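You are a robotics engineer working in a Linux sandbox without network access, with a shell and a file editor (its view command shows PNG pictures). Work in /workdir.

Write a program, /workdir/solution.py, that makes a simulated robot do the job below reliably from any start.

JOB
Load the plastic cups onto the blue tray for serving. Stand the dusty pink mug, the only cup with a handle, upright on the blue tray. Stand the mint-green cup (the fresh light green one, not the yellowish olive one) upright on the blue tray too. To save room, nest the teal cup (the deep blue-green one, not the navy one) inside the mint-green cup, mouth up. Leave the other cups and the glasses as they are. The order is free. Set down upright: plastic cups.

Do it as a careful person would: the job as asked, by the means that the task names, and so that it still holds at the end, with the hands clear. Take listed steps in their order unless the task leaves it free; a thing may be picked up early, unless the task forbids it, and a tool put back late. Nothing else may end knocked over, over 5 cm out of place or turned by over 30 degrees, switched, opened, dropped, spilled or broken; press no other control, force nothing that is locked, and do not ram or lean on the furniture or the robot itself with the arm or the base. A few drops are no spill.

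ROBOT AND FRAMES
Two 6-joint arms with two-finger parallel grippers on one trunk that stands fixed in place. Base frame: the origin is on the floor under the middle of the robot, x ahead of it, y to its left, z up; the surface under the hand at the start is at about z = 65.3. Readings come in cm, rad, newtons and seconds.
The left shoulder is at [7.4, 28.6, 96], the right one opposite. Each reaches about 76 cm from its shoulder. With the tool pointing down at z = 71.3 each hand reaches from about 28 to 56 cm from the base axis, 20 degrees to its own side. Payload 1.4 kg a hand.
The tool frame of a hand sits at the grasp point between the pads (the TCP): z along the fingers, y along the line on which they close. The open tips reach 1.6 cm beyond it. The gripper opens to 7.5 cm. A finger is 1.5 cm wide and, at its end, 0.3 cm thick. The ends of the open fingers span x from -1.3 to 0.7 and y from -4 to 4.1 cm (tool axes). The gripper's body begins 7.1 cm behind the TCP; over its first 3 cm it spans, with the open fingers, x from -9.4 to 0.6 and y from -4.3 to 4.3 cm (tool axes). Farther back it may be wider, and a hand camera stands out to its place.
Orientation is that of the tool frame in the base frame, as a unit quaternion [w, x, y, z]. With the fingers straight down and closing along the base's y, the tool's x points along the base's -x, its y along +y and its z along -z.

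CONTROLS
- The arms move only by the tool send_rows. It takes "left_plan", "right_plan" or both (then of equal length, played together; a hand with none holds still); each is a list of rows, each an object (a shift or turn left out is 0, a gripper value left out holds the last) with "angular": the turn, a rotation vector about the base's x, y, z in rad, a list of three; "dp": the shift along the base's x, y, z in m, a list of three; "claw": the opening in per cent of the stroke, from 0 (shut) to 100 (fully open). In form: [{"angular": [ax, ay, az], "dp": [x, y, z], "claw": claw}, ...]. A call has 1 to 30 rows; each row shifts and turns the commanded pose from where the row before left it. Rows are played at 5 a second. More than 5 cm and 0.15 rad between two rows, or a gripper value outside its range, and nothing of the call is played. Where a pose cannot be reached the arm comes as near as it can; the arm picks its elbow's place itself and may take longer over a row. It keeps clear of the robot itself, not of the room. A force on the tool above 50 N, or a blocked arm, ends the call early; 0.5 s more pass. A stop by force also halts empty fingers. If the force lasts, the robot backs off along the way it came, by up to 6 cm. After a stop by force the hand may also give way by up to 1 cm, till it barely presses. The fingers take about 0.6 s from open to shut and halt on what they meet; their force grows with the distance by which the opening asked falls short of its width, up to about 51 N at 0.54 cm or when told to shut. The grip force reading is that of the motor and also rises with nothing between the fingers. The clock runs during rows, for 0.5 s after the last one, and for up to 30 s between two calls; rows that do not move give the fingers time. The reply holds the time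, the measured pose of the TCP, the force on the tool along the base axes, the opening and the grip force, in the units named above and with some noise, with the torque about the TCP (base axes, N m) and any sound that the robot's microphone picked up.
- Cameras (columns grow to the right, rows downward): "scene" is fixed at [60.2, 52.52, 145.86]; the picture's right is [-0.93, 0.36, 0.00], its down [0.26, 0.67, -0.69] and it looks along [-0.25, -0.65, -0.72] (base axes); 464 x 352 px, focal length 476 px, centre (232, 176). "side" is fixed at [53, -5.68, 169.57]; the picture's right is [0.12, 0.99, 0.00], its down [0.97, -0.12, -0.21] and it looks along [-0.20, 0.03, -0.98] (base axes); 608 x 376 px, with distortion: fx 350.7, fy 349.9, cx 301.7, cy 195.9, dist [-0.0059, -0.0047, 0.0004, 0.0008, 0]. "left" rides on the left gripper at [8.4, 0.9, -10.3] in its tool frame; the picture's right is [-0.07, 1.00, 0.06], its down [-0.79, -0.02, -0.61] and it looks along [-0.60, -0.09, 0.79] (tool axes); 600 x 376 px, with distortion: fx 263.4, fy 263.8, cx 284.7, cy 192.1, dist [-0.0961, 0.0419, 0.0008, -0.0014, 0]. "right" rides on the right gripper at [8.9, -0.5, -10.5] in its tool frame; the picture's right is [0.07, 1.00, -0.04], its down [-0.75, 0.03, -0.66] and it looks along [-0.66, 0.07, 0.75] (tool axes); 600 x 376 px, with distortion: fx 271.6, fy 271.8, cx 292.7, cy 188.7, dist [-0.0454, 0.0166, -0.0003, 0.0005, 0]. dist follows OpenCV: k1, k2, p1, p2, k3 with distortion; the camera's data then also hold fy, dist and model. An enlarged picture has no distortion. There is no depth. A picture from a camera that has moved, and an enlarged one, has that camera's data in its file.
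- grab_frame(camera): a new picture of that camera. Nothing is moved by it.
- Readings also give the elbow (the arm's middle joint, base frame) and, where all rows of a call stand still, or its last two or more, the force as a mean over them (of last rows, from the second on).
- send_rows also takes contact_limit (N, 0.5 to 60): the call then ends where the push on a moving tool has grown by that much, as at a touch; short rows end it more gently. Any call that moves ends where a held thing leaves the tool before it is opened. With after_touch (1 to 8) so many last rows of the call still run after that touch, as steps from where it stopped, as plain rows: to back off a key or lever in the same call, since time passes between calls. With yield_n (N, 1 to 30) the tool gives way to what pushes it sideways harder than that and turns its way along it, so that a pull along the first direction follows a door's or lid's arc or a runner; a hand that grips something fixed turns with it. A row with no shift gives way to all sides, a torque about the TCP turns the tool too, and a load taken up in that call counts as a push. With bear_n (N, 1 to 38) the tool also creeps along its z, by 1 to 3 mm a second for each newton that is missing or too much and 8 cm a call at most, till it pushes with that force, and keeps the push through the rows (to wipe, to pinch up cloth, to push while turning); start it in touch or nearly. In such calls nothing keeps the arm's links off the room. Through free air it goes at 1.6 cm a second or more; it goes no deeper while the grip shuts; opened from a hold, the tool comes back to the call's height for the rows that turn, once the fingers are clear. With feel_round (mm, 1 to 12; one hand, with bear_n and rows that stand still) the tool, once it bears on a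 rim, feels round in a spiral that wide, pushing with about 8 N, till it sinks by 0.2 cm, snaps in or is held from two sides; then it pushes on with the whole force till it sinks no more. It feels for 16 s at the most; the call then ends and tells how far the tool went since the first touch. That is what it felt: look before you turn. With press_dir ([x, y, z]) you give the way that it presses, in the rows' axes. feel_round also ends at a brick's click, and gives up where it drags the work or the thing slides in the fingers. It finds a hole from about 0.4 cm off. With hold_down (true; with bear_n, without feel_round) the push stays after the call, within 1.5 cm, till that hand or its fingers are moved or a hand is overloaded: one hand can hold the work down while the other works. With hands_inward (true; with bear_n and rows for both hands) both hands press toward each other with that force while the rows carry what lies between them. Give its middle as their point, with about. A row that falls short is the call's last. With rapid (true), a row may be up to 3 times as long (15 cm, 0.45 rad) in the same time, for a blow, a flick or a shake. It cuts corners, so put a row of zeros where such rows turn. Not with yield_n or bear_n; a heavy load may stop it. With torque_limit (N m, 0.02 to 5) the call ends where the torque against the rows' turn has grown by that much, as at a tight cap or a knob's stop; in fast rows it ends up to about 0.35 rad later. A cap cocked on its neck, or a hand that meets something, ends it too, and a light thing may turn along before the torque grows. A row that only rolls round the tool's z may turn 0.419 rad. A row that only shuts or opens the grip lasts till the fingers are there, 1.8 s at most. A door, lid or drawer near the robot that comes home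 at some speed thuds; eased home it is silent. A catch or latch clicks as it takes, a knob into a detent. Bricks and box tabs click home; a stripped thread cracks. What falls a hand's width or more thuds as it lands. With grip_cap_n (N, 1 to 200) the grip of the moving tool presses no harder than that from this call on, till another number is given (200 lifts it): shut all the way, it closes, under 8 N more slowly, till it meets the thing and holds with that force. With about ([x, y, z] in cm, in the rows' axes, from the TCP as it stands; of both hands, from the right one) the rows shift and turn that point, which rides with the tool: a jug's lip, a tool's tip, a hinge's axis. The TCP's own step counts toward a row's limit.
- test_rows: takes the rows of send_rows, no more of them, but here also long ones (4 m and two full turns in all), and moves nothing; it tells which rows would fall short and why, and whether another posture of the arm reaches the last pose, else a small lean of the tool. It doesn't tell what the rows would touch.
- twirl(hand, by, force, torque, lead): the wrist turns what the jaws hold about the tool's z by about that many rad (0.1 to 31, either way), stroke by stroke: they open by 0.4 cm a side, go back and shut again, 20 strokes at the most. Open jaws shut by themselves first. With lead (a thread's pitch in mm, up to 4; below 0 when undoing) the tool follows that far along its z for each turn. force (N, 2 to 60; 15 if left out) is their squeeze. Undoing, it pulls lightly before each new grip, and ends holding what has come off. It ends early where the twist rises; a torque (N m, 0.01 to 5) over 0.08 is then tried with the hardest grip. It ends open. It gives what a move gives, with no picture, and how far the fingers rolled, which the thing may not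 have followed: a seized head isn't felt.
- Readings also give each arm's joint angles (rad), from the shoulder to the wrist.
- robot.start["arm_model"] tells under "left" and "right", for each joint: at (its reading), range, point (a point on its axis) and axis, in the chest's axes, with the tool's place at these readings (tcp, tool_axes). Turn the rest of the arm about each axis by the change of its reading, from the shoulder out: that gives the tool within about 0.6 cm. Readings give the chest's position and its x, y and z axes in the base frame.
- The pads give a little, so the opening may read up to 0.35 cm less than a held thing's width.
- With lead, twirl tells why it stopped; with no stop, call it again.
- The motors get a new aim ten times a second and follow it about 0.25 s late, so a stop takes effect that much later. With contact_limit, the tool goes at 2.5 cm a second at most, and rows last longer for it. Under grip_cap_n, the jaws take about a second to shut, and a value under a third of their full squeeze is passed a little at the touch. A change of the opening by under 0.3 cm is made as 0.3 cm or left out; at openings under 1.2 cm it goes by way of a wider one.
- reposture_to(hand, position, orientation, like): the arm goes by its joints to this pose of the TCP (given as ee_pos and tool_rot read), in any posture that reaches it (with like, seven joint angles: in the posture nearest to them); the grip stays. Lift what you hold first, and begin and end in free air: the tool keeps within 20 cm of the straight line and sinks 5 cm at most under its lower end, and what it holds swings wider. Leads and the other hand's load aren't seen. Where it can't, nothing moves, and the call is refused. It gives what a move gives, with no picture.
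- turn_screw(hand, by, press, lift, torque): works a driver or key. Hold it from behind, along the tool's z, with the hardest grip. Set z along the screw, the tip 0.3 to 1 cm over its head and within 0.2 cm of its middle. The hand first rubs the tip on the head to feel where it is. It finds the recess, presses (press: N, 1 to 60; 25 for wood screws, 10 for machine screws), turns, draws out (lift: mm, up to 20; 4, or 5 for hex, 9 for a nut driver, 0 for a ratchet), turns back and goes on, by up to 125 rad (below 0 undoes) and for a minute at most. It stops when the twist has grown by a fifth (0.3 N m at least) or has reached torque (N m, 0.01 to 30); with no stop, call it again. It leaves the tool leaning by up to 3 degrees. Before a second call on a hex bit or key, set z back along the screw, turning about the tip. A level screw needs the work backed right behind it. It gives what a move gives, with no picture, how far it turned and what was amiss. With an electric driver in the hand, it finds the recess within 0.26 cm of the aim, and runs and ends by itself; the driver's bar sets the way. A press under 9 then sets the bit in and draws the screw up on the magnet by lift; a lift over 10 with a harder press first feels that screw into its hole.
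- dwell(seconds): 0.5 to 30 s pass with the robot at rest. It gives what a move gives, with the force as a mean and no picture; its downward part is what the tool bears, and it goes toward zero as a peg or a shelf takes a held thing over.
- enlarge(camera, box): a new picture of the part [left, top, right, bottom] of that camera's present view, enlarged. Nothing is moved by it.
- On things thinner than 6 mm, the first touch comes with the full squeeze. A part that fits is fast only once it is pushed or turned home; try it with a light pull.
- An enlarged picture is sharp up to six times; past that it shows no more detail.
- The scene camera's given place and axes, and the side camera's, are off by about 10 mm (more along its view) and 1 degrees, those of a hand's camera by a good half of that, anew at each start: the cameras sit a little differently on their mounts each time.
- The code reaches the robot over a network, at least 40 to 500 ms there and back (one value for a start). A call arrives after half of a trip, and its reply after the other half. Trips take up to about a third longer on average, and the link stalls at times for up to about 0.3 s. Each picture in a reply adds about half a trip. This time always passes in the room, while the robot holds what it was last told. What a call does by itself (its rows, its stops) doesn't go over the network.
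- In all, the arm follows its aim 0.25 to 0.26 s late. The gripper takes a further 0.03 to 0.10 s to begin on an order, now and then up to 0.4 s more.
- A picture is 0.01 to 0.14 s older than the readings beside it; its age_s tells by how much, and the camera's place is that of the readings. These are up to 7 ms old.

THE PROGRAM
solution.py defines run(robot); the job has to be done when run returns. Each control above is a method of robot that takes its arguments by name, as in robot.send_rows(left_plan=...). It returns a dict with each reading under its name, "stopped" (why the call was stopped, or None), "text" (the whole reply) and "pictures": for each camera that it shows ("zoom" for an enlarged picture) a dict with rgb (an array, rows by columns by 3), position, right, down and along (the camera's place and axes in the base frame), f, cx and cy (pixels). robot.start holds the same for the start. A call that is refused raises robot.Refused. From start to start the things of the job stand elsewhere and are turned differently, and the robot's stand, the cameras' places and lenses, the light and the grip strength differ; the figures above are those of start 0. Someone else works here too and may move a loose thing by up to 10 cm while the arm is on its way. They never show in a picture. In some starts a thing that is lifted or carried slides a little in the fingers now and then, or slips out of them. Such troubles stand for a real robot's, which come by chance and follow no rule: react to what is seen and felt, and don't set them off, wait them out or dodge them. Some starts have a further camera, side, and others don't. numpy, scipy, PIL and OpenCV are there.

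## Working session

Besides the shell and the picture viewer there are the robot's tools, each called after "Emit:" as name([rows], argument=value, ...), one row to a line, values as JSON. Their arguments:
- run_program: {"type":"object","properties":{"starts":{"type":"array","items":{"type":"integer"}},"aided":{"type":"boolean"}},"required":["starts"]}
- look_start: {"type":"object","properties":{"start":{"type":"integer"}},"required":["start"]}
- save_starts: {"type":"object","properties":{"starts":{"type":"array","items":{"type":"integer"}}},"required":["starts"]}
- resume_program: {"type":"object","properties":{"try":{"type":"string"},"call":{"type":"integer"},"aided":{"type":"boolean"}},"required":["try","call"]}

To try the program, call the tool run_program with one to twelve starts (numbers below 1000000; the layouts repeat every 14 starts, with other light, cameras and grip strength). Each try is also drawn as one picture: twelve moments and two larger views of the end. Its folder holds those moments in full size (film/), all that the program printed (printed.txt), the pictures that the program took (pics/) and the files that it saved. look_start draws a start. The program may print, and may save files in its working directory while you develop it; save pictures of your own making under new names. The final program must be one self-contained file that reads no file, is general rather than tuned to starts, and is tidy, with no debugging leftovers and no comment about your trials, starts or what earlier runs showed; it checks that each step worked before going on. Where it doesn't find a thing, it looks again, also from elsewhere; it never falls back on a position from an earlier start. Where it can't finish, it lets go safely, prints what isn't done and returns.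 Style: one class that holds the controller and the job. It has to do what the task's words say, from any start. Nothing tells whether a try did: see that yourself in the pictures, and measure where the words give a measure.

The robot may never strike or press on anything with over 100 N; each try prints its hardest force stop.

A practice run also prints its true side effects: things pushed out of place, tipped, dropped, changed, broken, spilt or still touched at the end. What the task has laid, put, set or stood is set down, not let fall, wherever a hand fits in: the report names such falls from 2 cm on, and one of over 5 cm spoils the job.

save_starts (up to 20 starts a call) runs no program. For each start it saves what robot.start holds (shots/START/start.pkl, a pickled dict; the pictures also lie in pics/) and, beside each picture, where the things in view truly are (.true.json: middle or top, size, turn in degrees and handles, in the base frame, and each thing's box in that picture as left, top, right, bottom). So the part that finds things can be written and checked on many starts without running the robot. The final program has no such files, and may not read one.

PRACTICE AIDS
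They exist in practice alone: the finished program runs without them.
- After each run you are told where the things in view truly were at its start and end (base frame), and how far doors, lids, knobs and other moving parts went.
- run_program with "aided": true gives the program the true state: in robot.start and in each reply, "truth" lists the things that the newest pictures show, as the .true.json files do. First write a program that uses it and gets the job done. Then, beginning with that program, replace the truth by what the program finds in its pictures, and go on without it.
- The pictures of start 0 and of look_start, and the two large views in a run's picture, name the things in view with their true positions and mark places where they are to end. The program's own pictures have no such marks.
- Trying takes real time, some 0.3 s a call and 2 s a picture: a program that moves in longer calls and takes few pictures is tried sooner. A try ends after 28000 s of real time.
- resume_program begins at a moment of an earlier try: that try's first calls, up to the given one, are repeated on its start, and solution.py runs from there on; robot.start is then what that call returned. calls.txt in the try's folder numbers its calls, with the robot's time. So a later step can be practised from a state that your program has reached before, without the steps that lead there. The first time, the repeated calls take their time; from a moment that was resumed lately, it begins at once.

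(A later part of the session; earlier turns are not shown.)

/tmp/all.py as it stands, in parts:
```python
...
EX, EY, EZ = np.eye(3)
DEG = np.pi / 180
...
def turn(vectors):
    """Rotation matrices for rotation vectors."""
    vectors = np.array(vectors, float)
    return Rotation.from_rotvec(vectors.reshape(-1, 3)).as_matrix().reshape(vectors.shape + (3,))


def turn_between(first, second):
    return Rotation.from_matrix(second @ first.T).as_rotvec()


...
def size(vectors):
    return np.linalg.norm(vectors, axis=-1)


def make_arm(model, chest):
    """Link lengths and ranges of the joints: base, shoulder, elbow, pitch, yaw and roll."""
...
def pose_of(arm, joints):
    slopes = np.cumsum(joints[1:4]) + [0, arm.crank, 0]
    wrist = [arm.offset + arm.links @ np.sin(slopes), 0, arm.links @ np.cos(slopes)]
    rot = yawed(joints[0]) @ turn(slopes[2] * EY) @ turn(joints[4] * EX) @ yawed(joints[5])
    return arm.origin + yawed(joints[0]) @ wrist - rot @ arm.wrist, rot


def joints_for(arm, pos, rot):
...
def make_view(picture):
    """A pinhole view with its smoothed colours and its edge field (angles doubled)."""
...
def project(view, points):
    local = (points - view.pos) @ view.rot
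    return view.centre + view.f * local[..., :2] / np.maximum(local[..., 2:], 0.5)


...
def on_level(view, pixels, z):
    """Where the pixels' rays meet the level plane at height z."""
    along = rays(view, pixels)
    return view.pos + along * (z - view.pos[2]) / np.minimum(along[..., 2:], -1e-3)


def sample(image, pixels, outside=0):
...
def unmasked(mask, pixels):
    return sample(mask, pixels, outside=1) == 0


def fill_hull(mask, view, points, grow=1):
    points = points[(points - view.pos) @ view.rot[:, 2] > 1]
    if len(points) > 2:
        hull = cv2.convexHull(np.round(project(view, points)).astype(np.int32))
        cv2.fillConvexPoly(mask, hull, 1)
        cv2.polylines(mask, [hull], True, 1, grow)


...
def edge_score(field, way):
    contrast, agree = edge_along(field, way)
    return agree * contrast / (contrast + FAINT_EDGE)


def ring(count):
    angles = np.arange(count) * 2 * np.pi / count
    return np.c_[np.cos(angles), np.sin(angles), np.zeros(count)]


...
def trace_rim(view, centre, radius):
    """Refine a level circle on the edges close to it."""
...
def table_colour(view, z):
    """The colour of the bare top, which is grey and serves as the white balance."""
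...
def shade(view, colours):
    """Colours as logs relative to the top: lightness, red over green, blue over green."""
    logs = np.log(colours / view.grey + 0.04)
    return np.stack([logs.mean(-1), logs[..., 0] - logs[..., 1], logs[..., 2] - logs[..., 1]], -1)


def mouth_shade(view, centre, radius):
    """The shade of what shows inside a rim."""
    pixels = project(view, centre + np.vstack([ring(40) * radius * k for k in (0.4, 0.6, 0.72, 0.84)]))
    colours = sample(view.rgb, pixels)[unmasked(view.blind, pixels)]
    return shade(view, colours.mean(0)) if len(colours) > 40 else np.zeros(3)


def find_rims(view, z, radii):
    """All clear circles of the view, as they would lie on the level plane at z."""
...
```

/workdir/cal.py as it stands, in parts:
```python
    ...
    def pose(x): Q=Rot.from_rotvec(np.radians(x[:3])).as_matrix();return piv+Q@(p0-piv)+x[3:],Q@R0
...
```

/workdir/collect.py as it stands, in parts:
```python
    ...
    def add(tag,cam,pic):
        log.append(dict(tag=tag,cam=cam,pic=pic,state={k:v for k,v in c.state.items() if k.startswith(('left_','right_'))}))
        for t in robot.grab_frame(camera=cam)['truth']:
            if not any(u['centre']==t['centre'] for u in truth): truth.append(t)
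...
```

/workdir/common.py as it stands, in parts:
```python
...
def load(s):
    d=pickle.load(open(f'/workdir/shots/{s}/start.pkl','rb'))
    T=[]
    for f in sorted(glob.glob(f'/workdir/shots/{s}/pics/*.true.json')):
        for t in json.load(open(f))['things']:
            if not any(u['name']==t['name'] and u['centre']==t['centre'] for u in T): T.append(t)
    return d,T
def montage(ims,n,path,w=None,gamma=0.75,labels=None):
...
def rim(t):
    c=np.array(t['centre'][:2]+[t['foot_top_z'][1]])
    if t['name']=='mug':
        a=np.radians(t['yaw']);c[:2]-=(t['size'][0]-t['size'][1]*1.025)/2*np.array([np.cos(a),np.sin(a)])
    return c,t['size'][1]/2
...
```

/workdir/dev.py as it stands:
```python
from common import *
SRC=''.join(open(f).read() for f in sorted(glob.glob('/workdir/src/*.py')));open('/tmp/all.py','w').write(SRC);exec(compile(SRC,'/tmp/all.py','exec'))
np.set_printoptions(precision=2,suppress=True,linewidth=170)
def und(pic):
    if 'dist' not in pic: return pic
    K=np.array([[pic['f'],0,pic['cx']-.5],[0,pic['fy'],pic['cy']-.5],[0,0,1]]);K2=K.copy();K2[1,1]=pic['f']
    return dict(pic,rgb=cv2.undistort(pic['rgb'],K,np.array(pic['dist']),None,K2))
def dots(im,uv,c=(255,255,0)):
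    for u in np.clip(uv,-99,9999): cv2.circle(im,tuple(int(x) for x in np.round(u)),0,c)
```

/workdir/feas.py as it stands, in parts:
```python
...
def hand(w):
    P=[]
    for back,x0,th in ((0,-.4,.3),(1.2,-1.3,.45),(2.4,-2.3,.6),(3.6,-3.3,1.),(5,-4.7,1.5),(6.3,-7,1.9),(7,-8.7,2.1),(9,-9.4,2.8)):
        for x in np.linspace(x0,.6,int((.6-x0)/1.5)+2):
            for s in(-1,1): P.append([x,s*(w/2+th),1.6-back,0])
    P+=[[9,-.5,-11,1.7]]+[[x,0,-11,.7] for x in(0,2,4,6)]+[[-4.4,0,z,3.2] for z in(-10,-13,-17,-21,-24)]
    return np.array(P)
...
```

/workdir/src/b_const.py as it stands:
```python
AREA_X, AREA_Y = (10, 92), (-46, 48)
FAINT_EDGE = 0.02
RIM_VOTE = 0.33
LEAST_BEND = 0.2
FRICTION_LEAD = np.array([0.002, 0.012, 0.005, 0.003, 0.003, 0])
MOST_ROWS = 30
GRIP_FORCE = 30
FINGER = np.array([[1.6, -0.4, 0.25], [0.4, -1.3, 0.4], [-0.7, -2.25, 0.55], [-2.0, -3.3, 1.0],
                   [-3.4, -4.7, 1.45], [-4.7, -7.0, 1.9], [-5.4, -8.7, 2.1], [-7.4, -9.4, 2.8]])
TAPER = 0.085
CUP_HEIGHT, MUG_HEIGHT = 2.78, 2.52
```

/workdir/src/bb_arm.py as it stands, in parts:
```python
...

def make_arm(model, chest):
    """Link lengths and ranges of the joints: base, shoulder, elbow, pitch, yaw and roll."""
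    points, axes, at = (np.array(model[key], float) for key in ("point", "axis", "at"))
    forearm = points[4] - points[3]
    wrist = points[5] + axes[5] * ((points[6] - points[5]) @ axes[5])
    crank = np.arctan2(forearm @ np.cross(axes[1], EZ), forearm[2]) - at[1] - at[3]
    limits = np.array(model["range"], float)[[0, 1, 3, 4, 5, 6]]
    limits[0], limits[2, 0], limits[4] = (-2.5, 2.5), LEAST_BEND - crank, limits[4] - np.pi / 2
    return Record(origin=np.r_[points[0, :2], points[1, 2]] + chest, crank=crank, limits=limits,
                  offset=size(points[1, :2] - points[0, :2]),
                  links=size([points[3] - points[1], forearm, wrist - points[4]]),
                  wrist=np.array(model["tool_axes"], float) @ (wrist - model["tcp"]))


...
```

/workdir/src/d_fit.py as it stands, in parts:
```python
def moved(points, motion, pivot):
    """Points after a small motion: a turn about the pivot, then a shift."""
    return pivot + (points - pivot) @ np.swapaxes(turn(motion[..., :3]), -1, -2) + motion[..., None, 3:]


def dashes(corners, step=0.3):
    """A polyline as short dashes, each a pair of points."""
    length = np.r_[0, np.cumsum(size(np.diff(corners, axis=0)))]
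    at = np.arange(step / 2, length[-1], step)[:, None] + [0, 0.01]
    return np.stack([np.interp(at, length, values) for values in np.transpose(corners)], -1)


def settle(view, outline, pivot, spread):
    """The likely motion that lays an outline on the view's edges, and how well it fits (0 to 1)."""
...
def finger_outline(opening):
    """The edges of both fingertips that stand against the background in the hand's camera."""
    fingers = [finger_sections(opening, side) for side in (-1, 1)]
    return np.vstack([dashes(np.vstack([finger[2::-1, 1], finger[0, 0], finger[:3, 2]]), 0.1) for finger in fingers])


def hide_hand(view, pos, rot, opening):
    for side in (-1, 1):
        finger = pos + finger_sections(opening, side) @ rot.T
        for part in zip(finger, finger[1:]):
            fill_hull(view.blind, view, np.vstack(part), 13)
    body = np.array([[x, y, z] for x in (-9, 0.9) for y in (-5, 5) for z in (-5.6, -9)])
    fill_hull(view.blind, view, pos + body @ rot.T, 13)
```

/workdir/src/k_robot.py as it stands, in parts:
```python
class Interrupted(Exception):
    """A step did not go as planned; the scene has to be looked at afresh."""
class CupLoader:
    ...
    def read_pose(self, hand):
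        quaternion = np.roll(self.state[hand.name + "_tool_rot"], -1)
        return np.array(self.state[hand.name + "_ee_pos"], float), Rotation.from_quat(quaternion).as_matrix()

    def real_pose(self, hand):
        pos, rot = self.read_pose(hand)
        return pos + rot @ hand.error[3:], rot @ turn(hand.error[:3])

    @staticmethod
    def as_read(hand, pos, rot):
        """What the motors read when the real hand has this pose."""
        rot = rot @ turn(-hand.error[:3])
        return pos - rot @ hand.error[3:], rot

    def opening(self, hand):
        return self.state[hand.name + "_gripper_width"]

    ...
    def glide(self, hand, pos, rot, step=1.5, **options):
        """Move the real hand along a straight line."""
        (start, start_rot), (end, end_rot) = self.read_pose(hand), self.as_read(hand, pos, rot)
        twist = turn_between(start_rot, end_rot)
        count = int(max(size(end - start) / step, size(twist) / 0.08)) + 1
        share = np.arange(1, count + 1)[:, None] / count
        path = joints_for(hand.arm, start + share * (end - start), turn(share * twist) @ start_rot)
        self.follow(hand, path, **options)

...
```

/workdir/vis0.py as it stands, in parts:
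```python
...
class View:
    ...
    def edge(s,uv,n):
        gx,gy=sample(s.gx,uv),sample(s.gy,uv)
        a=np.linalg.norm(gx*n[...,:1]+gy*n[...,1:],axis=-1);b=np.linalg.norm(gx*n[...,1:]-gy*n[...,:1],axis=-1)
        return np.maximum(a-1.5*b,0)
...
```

View /workdir/v/a.png

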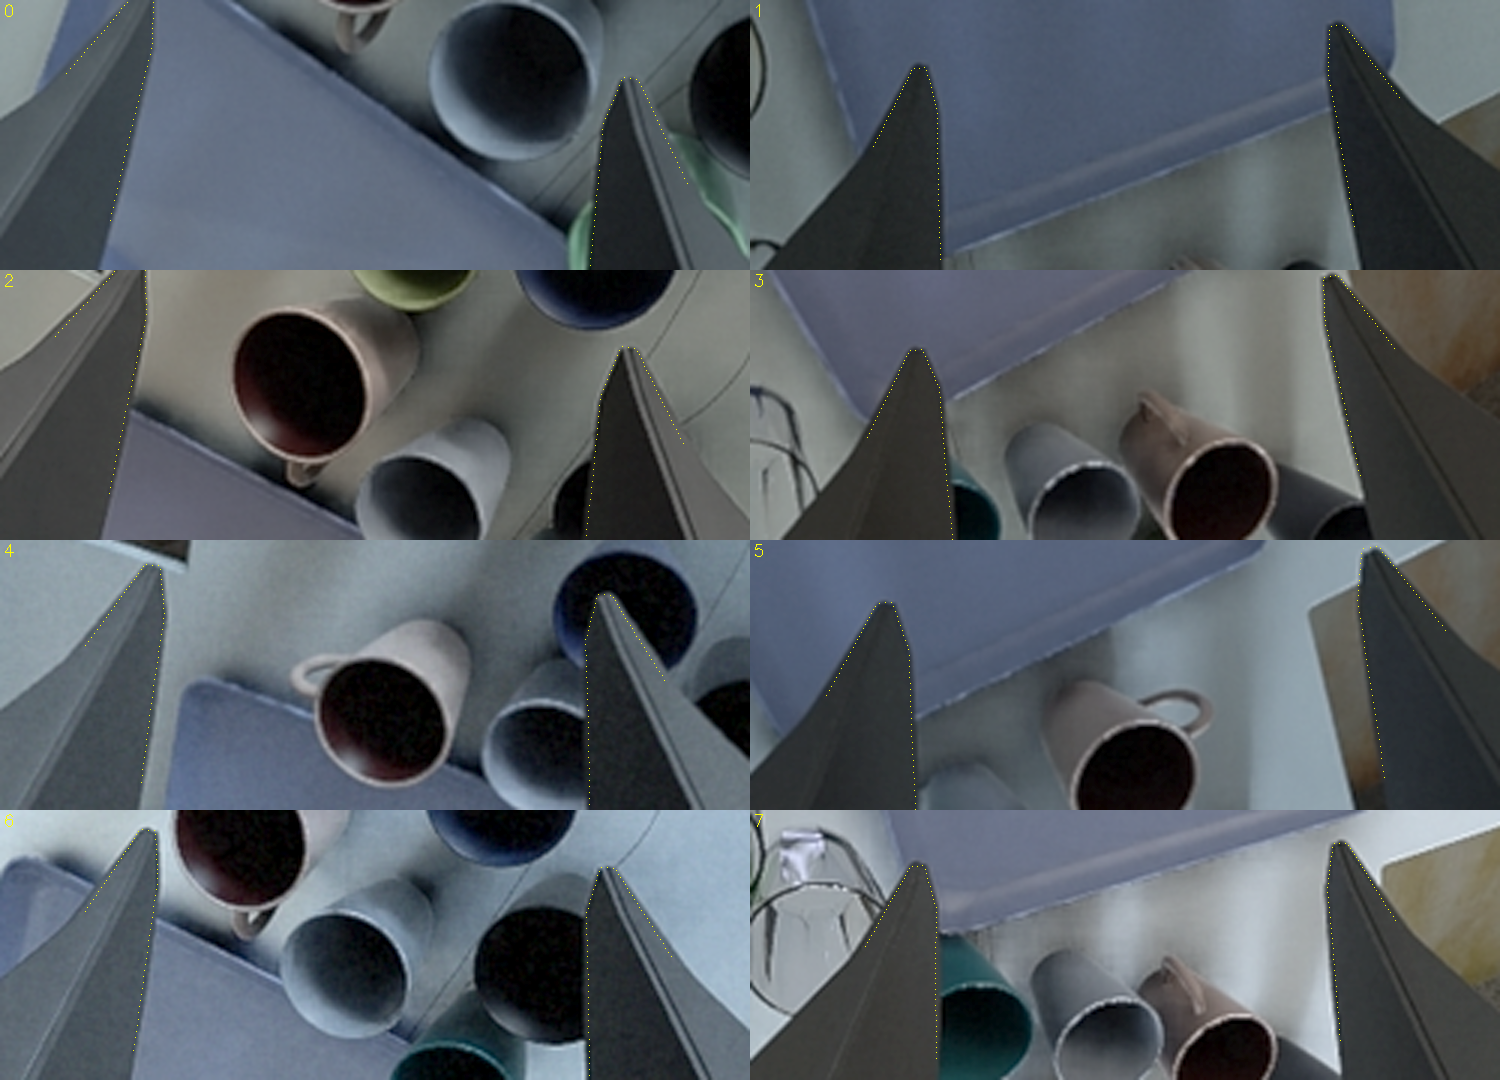

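```bash
cd /workdir && cat >> src/d_fit.py <<'E'


def make_cup(kind, pos, r, height):
    return Record(kind=kind, pos=np.array(pos, float), rot=np.eye(3), r=r, height=height,
                  foot=r * FOOT_SHARE.get(kind, FOOT_SHARE["cup"]), handle=None)


def on_wall(cup, angles, depth):
    """Points of the outer wall; depth is 0 at the rim and 1 at the foot."""
    angles, depth = np.broadcast_arrays(angles, depth)
    r = cup.r + (cup.foot - cup.r) * depth
    return cup.pos + np.stack([r * np.cos(angles), r * np.sin(angles), -cup.height * depth], -1) @ cup.rot.T


def hull_of(cup):
    return on_wall(cup, np.linspace(0, 2 * np.pi, 24)[:, None], np.array([0, 1])).reshape(-1, 3)


def near_side(view, cup):
    """The angles round the cup at which its outer wall faces the camera."""
    x, y, z = (view.pos - cup.pos) @ cup.rot
    half = np.arccos(np.clip((cup.r + z * (cup.r - cup.foot) / cup.height) / np.hypot(x, y), -1, 1))
    return np.arctan2(y, x) + np.linspace(-half, half, 15)


def cup_outline(view, cup):
    near = near_side(view, cup)
    from_above = (view.pos - cup.pos) @ cup.rot[:, 2] > 0
    lines = [on_wall(cup, np.linspace(0, 2 * np.pi, 49) if from_above else near, 0)]
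    if np.ptp(near) > 1:
        lines += [on_wall(cup, near, 1)] + [on_wall(cup, near[end], np.array([0, 1])) for end in (0, -1)]
    return np.vstack([dashes(line) for line in lines])


def visible_outlines(view, cups):
    """The part of each cup's outline that neither the hand nor a nearer cup hides."""
    hidden, outlines = view.blind.copy(), [None] * len(cups)
    for k in np.argsort([size((cup.pos - view.pos)[:2]) - cup.pos[2] for cup in cups]):
        outline = cup_outline(view, cups[k])
        outlines[k] = outline[unmasked(hidden, project(view, outline[:, 0]))]
        fill_hull(hidden, view, hull_of(cups[k]))
    return outlines


def corrected(pose, error):
    """A pose after a small motion in its own axes."""
    pos, rot = pose
    return pos + error[..., 3:] @ rot.T, rot @ turn(error[..., :3])


def joined(pose, inner):
    return pose[0] + pose[1] @ inner[0], pose[1] @ inner[1]


def relative(pose, outer):
    return pose[1].T @ (outer[0] - pose[0]), pose[1].T @ outer[1]


def undone(pose, motion, pivot):
    """A pose moved the opposite way: where a camera is, if the scene seems to have moved so."""
    back = turn(-motion[:3])
    return pivot + back @ (pose[0] - pivot - motion[3:]), back @ pose[1]


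def error_between(read, real):
    shift, rot = relative(read, real)
    return np.r_[turn_between(np.eye(3), rot), shift]
E
echo 'FOOT_SHARE = {"cup": 0.76, "mug": 0.85}' >> src/b_const.py
cat >> dev.py <<'E'
def spose(s,h): return np.array(s[h+'_ee_pos']),Rotation.from_quat(np.roll(s[h+'_tool_rot'],-1)).as_matrix()
def seat_of(L,h):
    E=[e for e in L['log'] if e['tag'] in('open','view') and e['cam']==h];V=[make_view(e['pic']) for e in E];v=V[-1];s=E[-1]['state']
    v.pos,v.rot=relative(spose(s,h),(v.pos,v.rot));v.field=np.mean([u.field for u in V],0)
    x,q=settle(v,finger_outline(s[h+'_gripper_width']),np.zeros(3),np.r_[[.6*DEG]*3,[.6]*3]);return undone((v.pos,v.rot),x,0)
def tcups(T,glass=False):
    o=[]
    for k,t in enumerate(T):
        if 'cup' in t['name'] or t['name']=='mug' or (glass and 'glass' in t['name']):
            o.append(make_cup({0:'mug',2:'mint',3:'teal'}.get(k,'glass' if 'glass' in t['name'] else 'cup'),*rim(t),t['size'][2]))
    return o
E
cat > t3.py <<'E'
from dev import *
ims=[];D=[]
for f in sorted(glob.glob('runs/012_*/log.pkl')):
    L=pickle.load(open(f,'rb'));C=tcups(L['truth'])
    for h in('right','left'):
        seat=seat_of(L,h);arm=make_arm(L['start']['arm_model'][h],L['start']['chest position']);E=[];Q=[]
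        for e in L['log']:
            if e['cam']!=h or 'view' not in e['tag']: continue
            v=make_view(e['pic']);rd_=spose(e['state'],h);real=rd_ if not E else corrected(rd_,E[-1]);v.pos,v.rot=joined(real,seat);hide_hand(v,*real,0)
            for k in(1,.5,.5):
                o=np.vstack(visible_outlines(v,C))[::2];x,q=settle(v,o,real[0],np.r_[[3*DEG]*3,[.7]*3]*k);real=undone(real,x,real[0]);v.pos,v.rot=joined(real,seat)
            E.append(error_between(rd_,real));Q.append(q);D.append((f,h,arm,rd_,real,q))
            im=cv2.resize(e['pic']['rgb'],None,fx=1.5,fy=1.5);dots(im,(project(v,o[:,0])+.5)*1.5-.5);ims.append(im)
        if len(D)<25:
            for x,q,d in zip(E,Q,D[-4:]): print(h[0],x[:3]/DEG,x[3:],'w',d[3][1]@x[:3]/DEG,d[3][1]@x[3:],round(q,2))
pickle.dump(D,open('/tmp/D.pkl','wb'));montage([ims[i] for i in(0,2,11,22)],2,'v/a.png')
E
python t3.py
```

```text
r [-0.2   2.53 -2.4 ] [-0.5  -0.26 -0.45] w [-3.28  0.26  1.18] [0.02 0.61 0.38] 0.71
r [ 0.62  1.47 -2.68] [-0.16  0.16 -0.13] w [-2.21 -1.1   1.91] [-0.25  0.09  0.02] 0.77
r [ 0.63  2.12 -2.21] [-0.22 -0.34 -0.39] w [-2.71 -0.28  1.53] [0.2  0.33 0.41] 0.68
r [ 2.   -0.27 -1.88] [ 0.11 -0.13 -0.28] w [-2.09 -0.65  1.67] [-0.12 -0.15  0.26] 0.68
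l [-1.35 -1.86  0.81] [ 0.53 -0.02 -0.28] w [-1.48 -0.86 -1.74] [-0.09  0.46  0.37] 0.7
l [-1.64 -1.03  1.07] [-0.31 -0.25 -0.37] w [-0.94 -1.08 -1.68] [-0.47 -0.2   0.17] 0.69
l [-1.5  -0.3   1.56] [-0.51 -0.14 -0.77] w [ 0.2  -1.07 -1.89] [-0.38 -0.66  0.54] 0.68
l [-0.38 -1.39  2.25] [ 0.03 -0.3  -1.27] w [ 0.35 -1.46 -2.2 ] [-0.21 -0.27  1.26] 0.64
r [ 1.11  1.65 -1.5 ] [-0.61 -0.18 -0.42] w [-2.03 -1.04  1.  ] [-0.04  0.7   0.3 ] 0.74
r [ 0.91  0.85 -2.16] [-0.47 -0.44 -0.2 ] w [-1.36 -1.13  1.76] [0.12 0.61 0.27] 0.74
r [ 1.41  0.99 -1.73] [-0.69 -0.42 -0.57] w [-1.47 -1.06  1.62] [0.21 0.83 0.49] 0.71
r [ 0.85 -0.8  -2.3 ] [-0.36 -0.03 -0.53] w [-0.92 -0.98  2.2 ] [0.31 0.03 0.56] 0.75
l [-2.17  1.6  -2.95] [ 0.24  0.16 -0.92] w [ 0.12 -2.93  2.71] [-0.2   0.02  0.94] 0.7
l [-2.18  1.83 -2.48] [-0.28  0.18 -1.03] w [-0.33 -2.76  2.55] [-0.4  -0.34  0.94] 0.72
l [-2.9   1.22 -2.48] [-0.08  0.27 -1.38] w [ 0.34 -3.48  1.95] [-0.18 -0.42  1.34] 0.66
l [-1.99 -1.86 -1.72] [-0.18 -0.15 -1.36] w [ 1.42 -2.16  1.92] [ 0.01 -0.16  1.37] 0.67
r [-3.27  2.28 -0.15] [ 0.13 -0.03  0.34] w [-2.38  2.83 -1.49] [ 0.18 -0.19 -0.26] 0.64
r [-3.51  3.52 -0.53] [0.32 0.02 0.67] w [-4.35  1.88 -1.6 ] [ 0.38 -0.32 -0.55] 0.76
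r [-1.15  2.63  0.86] [0.99 0.11 0.4 ] w [-2.23  0.7  -1.87] [ 0.03 -1.06 -0.16] 0.63
r [2.05 3.31 1.41] [-0.11 -0.71 -0.  ] w [-2.45  2.92 -1.61] [ 0.23 -0.67  0.01] 0.68
l [-1.28 -0.59  1.76] [-0.01  0.1   0.03] w [ 0.08 -0.81 -2.11] [ 0.1  -0.02  0.01] 0.65
l [-1.07  0.29  1.93] [-0.38  0.31 -0.38] w [ 0.73 -1.06 -1.81] [-0.04 -0.47  0.39] 0.74
l [-1.32 -0.05  1.8 ] [-0.5   0.17 -0.44] w [ 0.52 -0.87 -1.99] [ 0.01 -0.6   0.33] 0.68
l [ 0.03 -0.46  2.82] [-0.39  0.01 -1.04] w [ 0.19 -0.5  -2.8 ] [ 0.27 -0.04  1.08] 0.69
```

View /workdir/v/a.png

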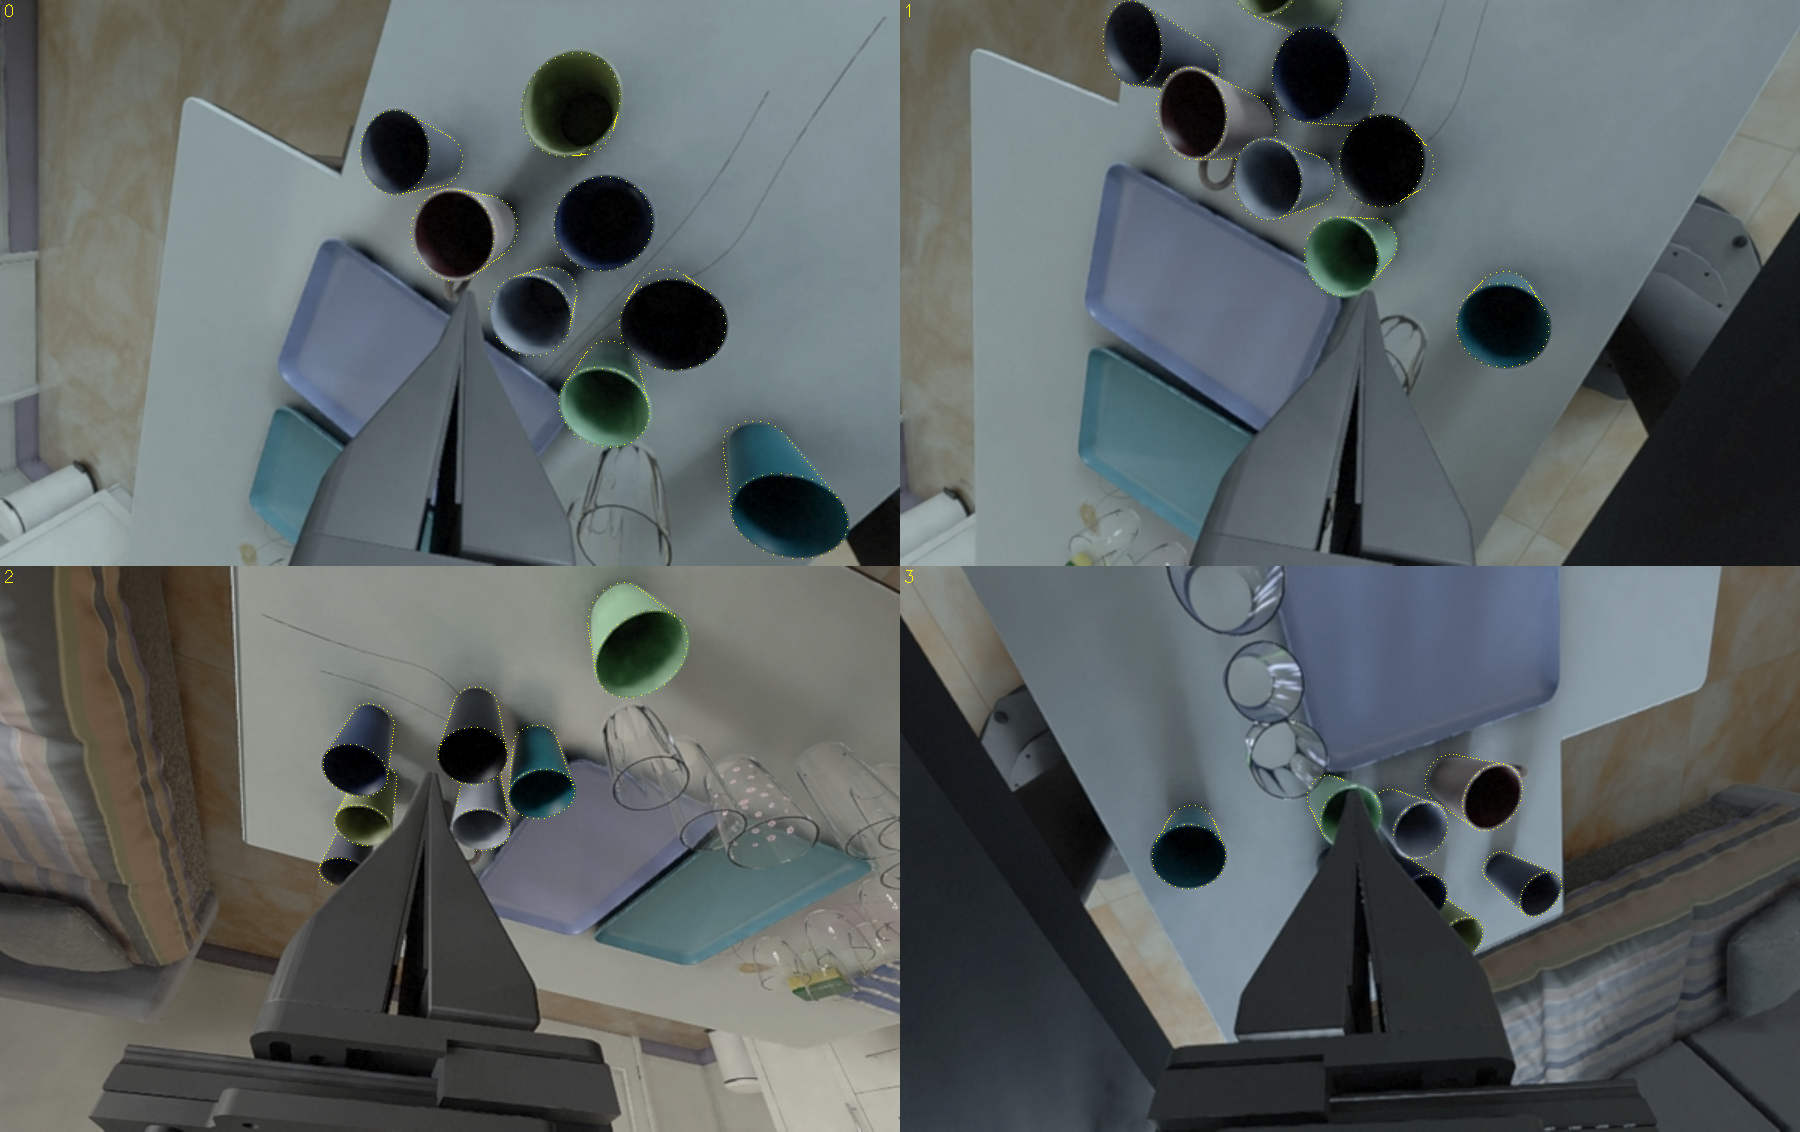

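```bash
cd /workdir && cat > t4.py <<'E'
from dev import *
D=pickle.load(open('/tmp/D.pkl','rb'))
Q=np.array([joints_for(d[2],*d[4])-joints_for(d[2],*d[3]) for d in D]).reshape(-1,4,6)/DEG
print('q',np.sort([d[5] for d in D])[:8])
for i in range(0,6):print(Q[i])
print('right mean\n',Q[0::2].mean(0),'\nleft\n',Q[1::2].mean(0),'\nsd of mean',Q.mean(1).std(0),'within',(Q-Q.mean(1,keepdims=True)).std((0,1)))
W=np.array([np.r_[turn_between(d[3][1],d[4][1])/DEG,d[4][0]-d[3][0]] for d in D]).reshape(-1,4,6)
print('world mean\n',W[0::2].mean(0),'\n',W[1::2].mean(0),'sd',W.mean(1).std(0),'within',(W-W.mean(1,keepdims=True)).std((0,1)))
# constant joint offsets
R=[];X=[]
for i in range(0,len(D),4):
    def res(x):
        o=[]
        for d in D[i:i+4]:
            p,r=pose_of(d[2],joints_for(d[2],*d[3])+x*DEG);o.append(np.r_[turn_between(r,d[4][1])/DEG,(d[4][0]-p)*2])
        return np.ravel(o)
    s=least_squares(res,np.zeros(6));R.append(s.fun.reshape(4,6)/[1,1,1,2,2,2]);X.append(s.x)
R=np.array(R);print('joint model',R.std((0,1)),np.mean(X,0),np.std(X,0));print(R[0::2].mean(0));print(R[1::2].mean(0))
E
python t4.py
```

```text
q [0.27 0.54 0.58 0.61 0.62 0.62 0.63 0.63]
[[ 1.55  1.91 -2.96  2.68  2.76 -0.41]
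 [ 0.96 -0.39  1.31 -0.52  1.88 -1.69]
 [ 1.01  1.83 -2.32  2.16  1.92 -0.6 ]
 [ 1.21  0.25 -0.88  1.2   2.06 -0.64]]
[[ 0.95 -3.    3.63 -2.9   1.69  2.43]
 [-0.65 -2.56  3.84 -3.09  0.09  1.13]
 [-1.75 -0.52 -0.27  0.2  -0.95  0.19]
 [-1.44 -0.64 -2.28  1.85 -1.01  0.87]]
[[ 1.55  0.31 -0.22 -0.09  2.34 -0.12]
 [ 0.87  0.78 -1.14  0.16  1.4  -1.46]
 [ 1.46  1.53 -2.33  1.18  1.75 -0.24]
 [ 0.64  0.47 -1.86  0.99  1.15 -1.69]]
[[-0.76 -1.13  0.54 -0.76 -2.44 -3.11]
 [-1.49 -0.19 -0.86  0.39 -3.04 -3.55]
 [-1.72  0.13 -2.31  1.91 -3.04 -3.94]
 [-1.44 -0.36 -2.87  2.43 -2.72 -3.1 ]]
[[-0.    4.59 -6.79  6.3   1.14  1.34]
 [-0.16  5.33 -7.19  6.82  1.68  1.15]
 [-0.99  0.83 -0.08  1.78  0.91  0.96]
 [-1.16  3.1  -3.16  3.86  0.55  0.41]]
[[ 0.04 -1.59  2.75 -2.67  0.22  2.34]
 [-0.77 -0.18 -0.05 -0.42 -0.92  1.48]
 [-1.19  0.1  -0.52 -0.08 -0.97  0.9 ]
 [-0.24  0.59 -3.15  2.13 -0.16  2.6 ]]
right mean
 [[ 0.55  1.58 -2.25  2.31  1.   -0.98]
 [ 0.42  1.79 -2.22  2.23  1.07 -1.53]
 [ 0.29  1.35 -1.36  1.56  0.79 -1.04]
 [ 0.01  1.04 -1.75  1.93  0.49 -1.65]] 
left
 [[ 0.12 -1.97  2.52 -2.43 -0.    0.01]
 [-0.53 -0.83  0.83 -0.59 -0.75  0.17]
 [-1.05 -0.25 -0.82  0.94 -1.02 -0.61]
 [-1.01 -0.43 -1.69  1.53 -1.23  0.15]] 
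sd of mean [0.94 2.14 2.51 2.79 1.28 2.39] within [0.6  1.14 2.09 1.9  0.69 1.18]
world mean
 [[-1.98  1.19  1.16  0.02  0.2  -0.  ]
 [-2.68  0.43  1.51  0.06  0.11 -0.14]
 [-2.    0.64  1.24  0.14  0.04  0.08]
 [-1.2   0.78  1.61  0.04 -0.28  0.31]] 
 [[-0.88 -1.67  0.1  -0.09  0.15  0.36]
 [ 0.06 -0.91 -0.47 -0.22 -0.1   0.36]
 [ 0.32 -1.   -0.46 -0.24 -0.28  0.65]
 [ 0.69 -1.15 -1.03 -0.12 -0.07  0.92]] sd [2.16 1.99 2.1  0.37 0.49 0.41] within [1.15 0.9  0.94 0.26 0.3  0.29]
joint model [1.12 0.77 0.88 0.21 0.32 0.37] [-0.09  0.39 -1.03  1.07  0.06 -0.68] [0.86 1.89 2.07 2.47 1.25 2.37]
[[-0.11 -0.07 -0.15 -0.04  0.12  0.08]
 [-0.47 -0.01  0.21  0.04  0.04 -0.06]
 [ 0.06 -0.04 -0.3  -0.02 -0.04 -0.17]
 [ 0.38 -0.07  0.02  0.01 -0.1   0.15]]
[[-1.12 -0.77  0.35  0.    0.36 -0.33]
 [ 0.18  0.   -0.2  -0.05  0.06 -0.33]
 [ 0.42 -0.05 -0.01 -0.19 -0.16  0.1 ]
 [ 0.51 -0.24 -0.63 -0.06 -0.04  0.53]]
```

```bash
cd /workdir && python - <<'E'
s=open('src/d_fit.py').read()
i=s.index('def corrected(');rest=s[i:];s=s[:i].rstrip()+'\n'
open('src/d_fit.py','w').write(s)
a=open('src/bb_arm.py').read()
new='''def corrected(pose, error):
    """A pose after a small motion (turn, shift) along the base's axes."""
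    return pose[0] + error[3:], turn(error[:3]) @ pose[1]


def error_between(read, real):
    return np.r_[turn_between(read[1], real[1]), real[0] - read[0]]


def joined(pose, inner):
    return pose[0] + pose[1] @ inner[0], pose[1] @ inner[1]


def relative(pose, outer):
    return pose[1].T @ (outer[0] - pose[0]), pose[1].T @ outer[1]


def undone(pose, motion, pivot):
    """A pose moved the opposite way: where a camera is, if the scene seems to have moved so."""
    back = turn(-motion[:3])
    return pivot + back @ (pose[0] - pivot - motion[3:]), back @ pose[1]


def make_arm('''
open('src/bb_arm.py','w').write(a.replace('def make_arm(',new))
k=open('src/k_robot.py').read()
i=k.index('    def real_pose');j=k.index('    def opening')
k=k[:i]+'''    def real_pose(self, hand):
        return corrected(self.read_pose(hand), hand.error)

'''+k[j:]
k=k.replace('self.as_read(hand, pos, rot)','corrected((pos, rot), -hand.error)')
open('src/k_robot.py','w').write(k)
E
cat >> src/b_const.py <<'E'
HAND_SPREAD = np.repeat([2.3 * DEG, 0.5], 3)
FIXED_SPREAD = np.array([1.0 * DEG] * 3 + [1.2, 1.2, 2.0])
HUES = {"mint": (-0.43, -0.44), "teal": (-0.65, 0.11), "mug": (0.27, -0.01), "cup": (-0.05, 0.06),
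        "olive": (-0.07, -0.57), "navy": (-0.1, 0.26)}
E
cat > src/e_map.py <<'E'


# ---------------------------------------------------------------- the map

def place_view(view, error):
    """Put a view where its camera is if the hand or stand that bears it is off by this error."""
    view.error = error
    view.pos, view.rot = joined(corrected(view.bearer, error), view.seat)


def match_rims(view, cups, spread):
    """Pair cups with the view's rims, by trying many likely errors of its pose."""
    rims = [rim for rim in view.rims if rim.vote > 0.45]
    if len(rims) < 3:
        return []
    places, seen = np.array([cup.pos for cup in cups]), np.array([rim.pixels for rim in rims])
    unlike = np.array([[cup.shade - rim.shade for rim in rims] for cup in cups]) / [1.5, 0.3, 0.3]
    alike, chance = np.exp(-size(unlike)**2), np.random.default_rng(0)
    trials = chance.normal(size=(4000, 6))
    for scatter in (0.3, 0.12, 0.05, 0):
        pixels = project(view, moved(places, trials * spread, view.pos))
        gaps = size(pixels[:, :, None] - seen.mean(1)) / size(seen.std(1))
        fits = alike * np.exp(-(gaps / (0.4 + 2 * scatter))**2)
        order = np.argsort(0.05 * size(trials)**2 - fits.max(2).sum(1))
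        trials = np.resize(trials[order[:25]], (1000, 6)) + scatter * chance.normal(size=(1000, 6))
    pairs = [(k, rims[fit.argmax()]) for k, fit in enumerate(fits[order[0]]) if fit.max() > 0.25]
    return pairs if len(pairs) >= 3 else []


def adjust(views, cups, spread):
    """Make the views' poses and the cups agree; gives the rim height and radius that most cups share."""
    matched = [(view, pairs) for view in views for pairs in [match_rims(view, cups, spread)] if pairs]
    if len(matched) < 3:
        raise Interrupted("too few views show the same cups")
    plain = np.array([cup.shade[0] < -0.6 and cup.shade[1] < 0.1 for cup in cups])
    circles, spokes, count = np.array([np.r_[cup.pos, cup.r] for cup in cups]), ring(6), 6 * len(matched)
    tables = [([k for k, _ in pairs], np.array([rim.pixels for _, rim in pairs])) for _, pairs in matched]

    def misfit(values):
        errors, shared, now = values[:count].reshape(-1, 6), values[count:count + 2], values[count + 2:].reshape(-1, 4)
        parts = [(now[plain, 2:] - shared) / 0.1, (now - circles) / 20]
        for (view, _), (which, pixels), error in zip(matched, tables, errors):
            place_view(view, error)
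            rims = now[which, None, :3] + now[which, None, 3:] * spokes
            parts += [(project(view, rims) - pixels) / 1.5, 0.5 * error / view.spread]
        return np.concatenate([part.ravel() for part in parts])

    start = np.r_[np.ravel([view.error for view, _ in matched]), np.median(circles[plain, 2:], axis=0), circles.ravel()]
    for loss in ("soft_l1", "cauchy"):
        start = least_squares(misfit, start, loss=loss, x_scale="jac", ftol=1e-4, max_nfev=25).x
    misfit(start)
    return [view for view, _ in matched], start[count], start[count + 1]


def rim_support(view, centres, radii):
    """How much of each level circle shows as an edge."""
    spokes = ring(32)[:, None]
    points = centres[:, None, None] + spokes * np.add.outer(radii, [-0.15, 0, 0.15])[:, None, :, None]
    pixels = project(view, points)
    way = project(view, points + 0.01 * np.cross(EZ, spokes)) - pixels
    return (edge_score(sample(view.field, pixels), way) * unmasked(view.blind, pixels)).max(2).mean(1)


def gather_rims(views, level):
    """The rims on which several views agree, each at the height where they agree best."""
    heights, found = level + np.arange(-10, 7, 0.2), []
    for rim in sorted((rim for view in views for rim in view.rims if rim.vote > 0.4), key=lambda rim: -rim.vote):
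        eye, circle = rim.view.pos, on_level(rim.view, rim.pixels, level)
        scale = (heights - eye[2]) / (level - eye[2])
        centres, radii = eye + scale[:, None] * (circle.mean(0) - eye), scale * size(circle.std(0))
        if any(size(centres - other.pos).min() < 0.4 and other.worth > 1.5 for other in found):
            continue
        support = np.array([rim_support(view, centres, radii) for view in views])
        worth = np.maximum(support - 0.35, 0).sum(0)
        best = worth.argmax()
        witnesses = [view for view, share in zip(views, support[:, best]) if share > 0.5]
        if len(witnesses) > 1 and worth[best] > 0.7 and heights[best] > level - 5 and 2.2 < radii[best] < 5.2:
            shades = [mouth_shade(view, centres[best], radii[best]) for view in witnesses]
            traced = np.median([np.hstack(trace_rim(view, centres[best], radii[best])) for view in witnesses], axis=0)
            found.append(Record(pos=traced[:3], r=traced[3], worth=worth[best], shade=np.median(shades, axis=0)))
    rims = []
    for rim in sorted(found, key=lambda rim: -rim.worth):
        if all(size((rim.pos - other.pos)[:2]) > 0.8 * (rim.r + other.r) for other in rims):
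            rims.append(rim)
    return rims


def map_rims(views, level):
    """Correct the views by the cups that they share; gives these views, all rims, and the cups' level and radius."""
    for view in views:
        view.grey = table_colour(view, level - 9.5)
        view.rims = find_rims(view, level, np.arange(2.4, 5.6, 0.16))
    rims = max(([rim for rim in view.rims if rim.vote > 0.55 and rim.shade[0] < -0.5 and 2.8 < rim.r < 5]
                for view in views if view.spread is FIXED_SPREAD), key=len)
    if len(rims) < 3:
        raise Interrupted("too few cups are in sight")
    placed, level, radius = adjust(views, rims, np.r_[HAND_SPREAD[:3], 2.5, 2.5, 4])
    for view in views:
        view.rims = find_rims(view, level, radius * np.arange(0.75, 1.65, 0.05))
    placed, level, radius = adjust(views, gather_rims(placed, level), 1.2 * HAND_SPREAD)
    return placed, gather_rims(placed, level), level, radius
E
cat >> dev.py <<'E'
def views_of(L,cams=('scene','side','right','left')):
    V=[];seats={h:seat_of(L,h) for h in('right','left')}
    for e in L['log']:
        if e['cam'] not in cams or e['tag']=='open': continue
        v=make_view(e['pic']);v.cam=e['cam'];v.raw=e['pic']['rgb']
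        if e['tag']=='fixed': v.bearer=(v.pos,v.rot);v.seat=(np.zeros(3),np.eye(3));v.spread=FIXED_SPREAD;place_view(v,np.zeros(6))
        else: v.bearer=spose(e['state'],e['cam']);v.seat=seats[e['cam']];v.spread=HAND_SPREAD;place_view(v,np.zeros(6));hide_hand(v,*v.bearer,0)
        V.append(v)
    return V
E
cat > t5.py <<'E'
from dev import *
import time,sys
for f in sorted(glob.glob('runs/012_*/log.pkl')):
    L=pickle.load(open(f,'rb'));C=tcups(L['truth'],True);V=views_of(L,('scene','right','left')+(('side',) if len(sys.argv)<2 else ()));t0=time.time()
    P,R,z,r=map_rims(V,79.);dt=time.time()-t0
    D=np.array([[size((a.pos-c.pos)[:2]) for a in R] for c in C]);j=D.argmin(1);ok=D.min(1)<1.5
    E=np.array([np.r_[R[j[i]].pos-c.pos,R[j[i]].r-c.r] for i,c in enumerate(C)]);cup=np.array([c.kind!='glass' for c in C]);m=E[ok&cup].mean(0)
    print(f[14:16],len(P),'%.0fs dz %.2f h/r %.2f'%(dt,z-C[1].pos[2],C[1].height/r),'mean',m,'dev',abs(E[ok&cup]-m).max(0),'gl',abs(E[ok&~cup]-m).max(0),'miss',[(c.kind,c.pos[:2].round()) for c,o in zip(C,ok) if not o and c.pos[1]<30],'ghost',[(a.pos.round(),round(a.worth,1)) for a,d in zip(R,D.min(0)) if d>1.5])
    if len(sys.argv)<2:
        for v in V: del v.field,v.rgb;v.rims=[]
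        pickle.dump((P,R,z,r,L['truth']),open('/tmp/map%s.pkl'%f[14:16],'wb'))
E
export OMP_NUM_THREADS=1 OPENBLAS_NUM_THREADS=1; python t5.py
```

```text
29 10 6s dz -0.35 h/r 2.86 mean [ 0.15 -0.17 -0.47 -0.15] dev [0.13 0.27 0.13 0.14] gl [0.33 0.46 0.18 0.09] miss [] ghost []
31 10 6s dz -0.50 h/r 2.90 mean [-0.06 -0.44 -0.53 -0.16] dev [0.29 0.49 0.22 0.16] gl [1.16 0.89 0.87 0.14] miss [] ghost []
32 10 6s dz 0.29 h/r 2.91 mean [ 0.16  0.84  0.2  -0.15] dev [0.3  0.57 0.11 0.19] gl [1.24 0.74 0.51 0.12] miss [] ghost []
33 10 6s dz 0.37 h/r 2.89 mean [ 0.17 -0.23  0.31 -0.13] dev [0.44 0.4  0.26 0.14] gl [1.1  0.47 0.16 0.16] miss [] ghost [(array([42., 44., 74.]), np.float64(1.5))]
34 10 6s dz -0.19 h/r 2.91 mean [ 0.53  0.83 -0.25 -0.17] dev [0.21 0.21 0.16 0.16] gl [0.32 0.18 0.56 0.23] miss [('glass', array([36., 27.]))] ghost [(array([36., 29., 75.]), np.float64(1.5))]
35 10 5s dz -0.28 h/r 2.89 mean [-0.51 -0.52 -0.41 -0.11] dev [0.31 0.43 0.13 0.13] gl [1.16 0.37 0.43 0.11] miss [] ghost []
36 10 6s dz 0.06 h/r 2.94 mean [-0.47  0.09 -0.07 -0.17] dev [0.05 0.26 0.28 0.19] gl [0.72 0.42 0.87 0.12] miss [] ghost []
37 10 6s dz -0.57 h/r 2.82 mean [ 0.42 -1.28 -0.77 -0.05] dev [0.32 0.06 0.   0.06] gl [0.18 0.59 0.7  0.06] miss [('mug', array([64.,  1.])), ('cup', array([42., -6.])), ('cup', array([ 50., -10.])), ('cup', array([ 54., -20.])), ('cup', array([ 67., -15.]))] ghost [(array([65., -0., 78.]), np.float64(4.0)), (array([ 51., -12.,  78.]), np.float64(3.8)), (array([ 68., -16.,  78.]), np.float64(3.8)), (array([43., -8., 77.]), np.float64(3.5)), (array([ 54., -22.,  78.]), np.float64(2.5))]
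38 10 6s dz 0.37 h/r 2.92 mean [-0.03 -0.22  0.21 -0.19] dev [0.22 0.15 0.24 0.17] gl [0.5  0.11 0.34 0.18] miss [] ghost []
39 10 6s dz 0.29 h/r 2.89 mean [-0.49 -0.41  0.23 -0.13] dev [0.19 0.12 0.14 0.13] gl [0.49 0.14 0.24 0.17] miss [] ghost []
40 9 6s dz -0.06 h/r 2.83 mean [-0.1   0.39 -0.11 -0.15] dev [0.36 0.61 0.15 0.2 ] gl [1.06 0.71 0.15 0.2 ] miss [] ghost [(array([34., 39., 84.]), np.float64(1.3)), (array([35., 48., 84.]), np.float64(0.9))]
44 10 7s dz 0.07 h/r 2.84 mean [ 0.33  0.74  0.02 -0.13] dev [0.14 0.09 0.15 0.14] gl [0.12 0.21 0.35 0.1 ] miss [] ghost []
```

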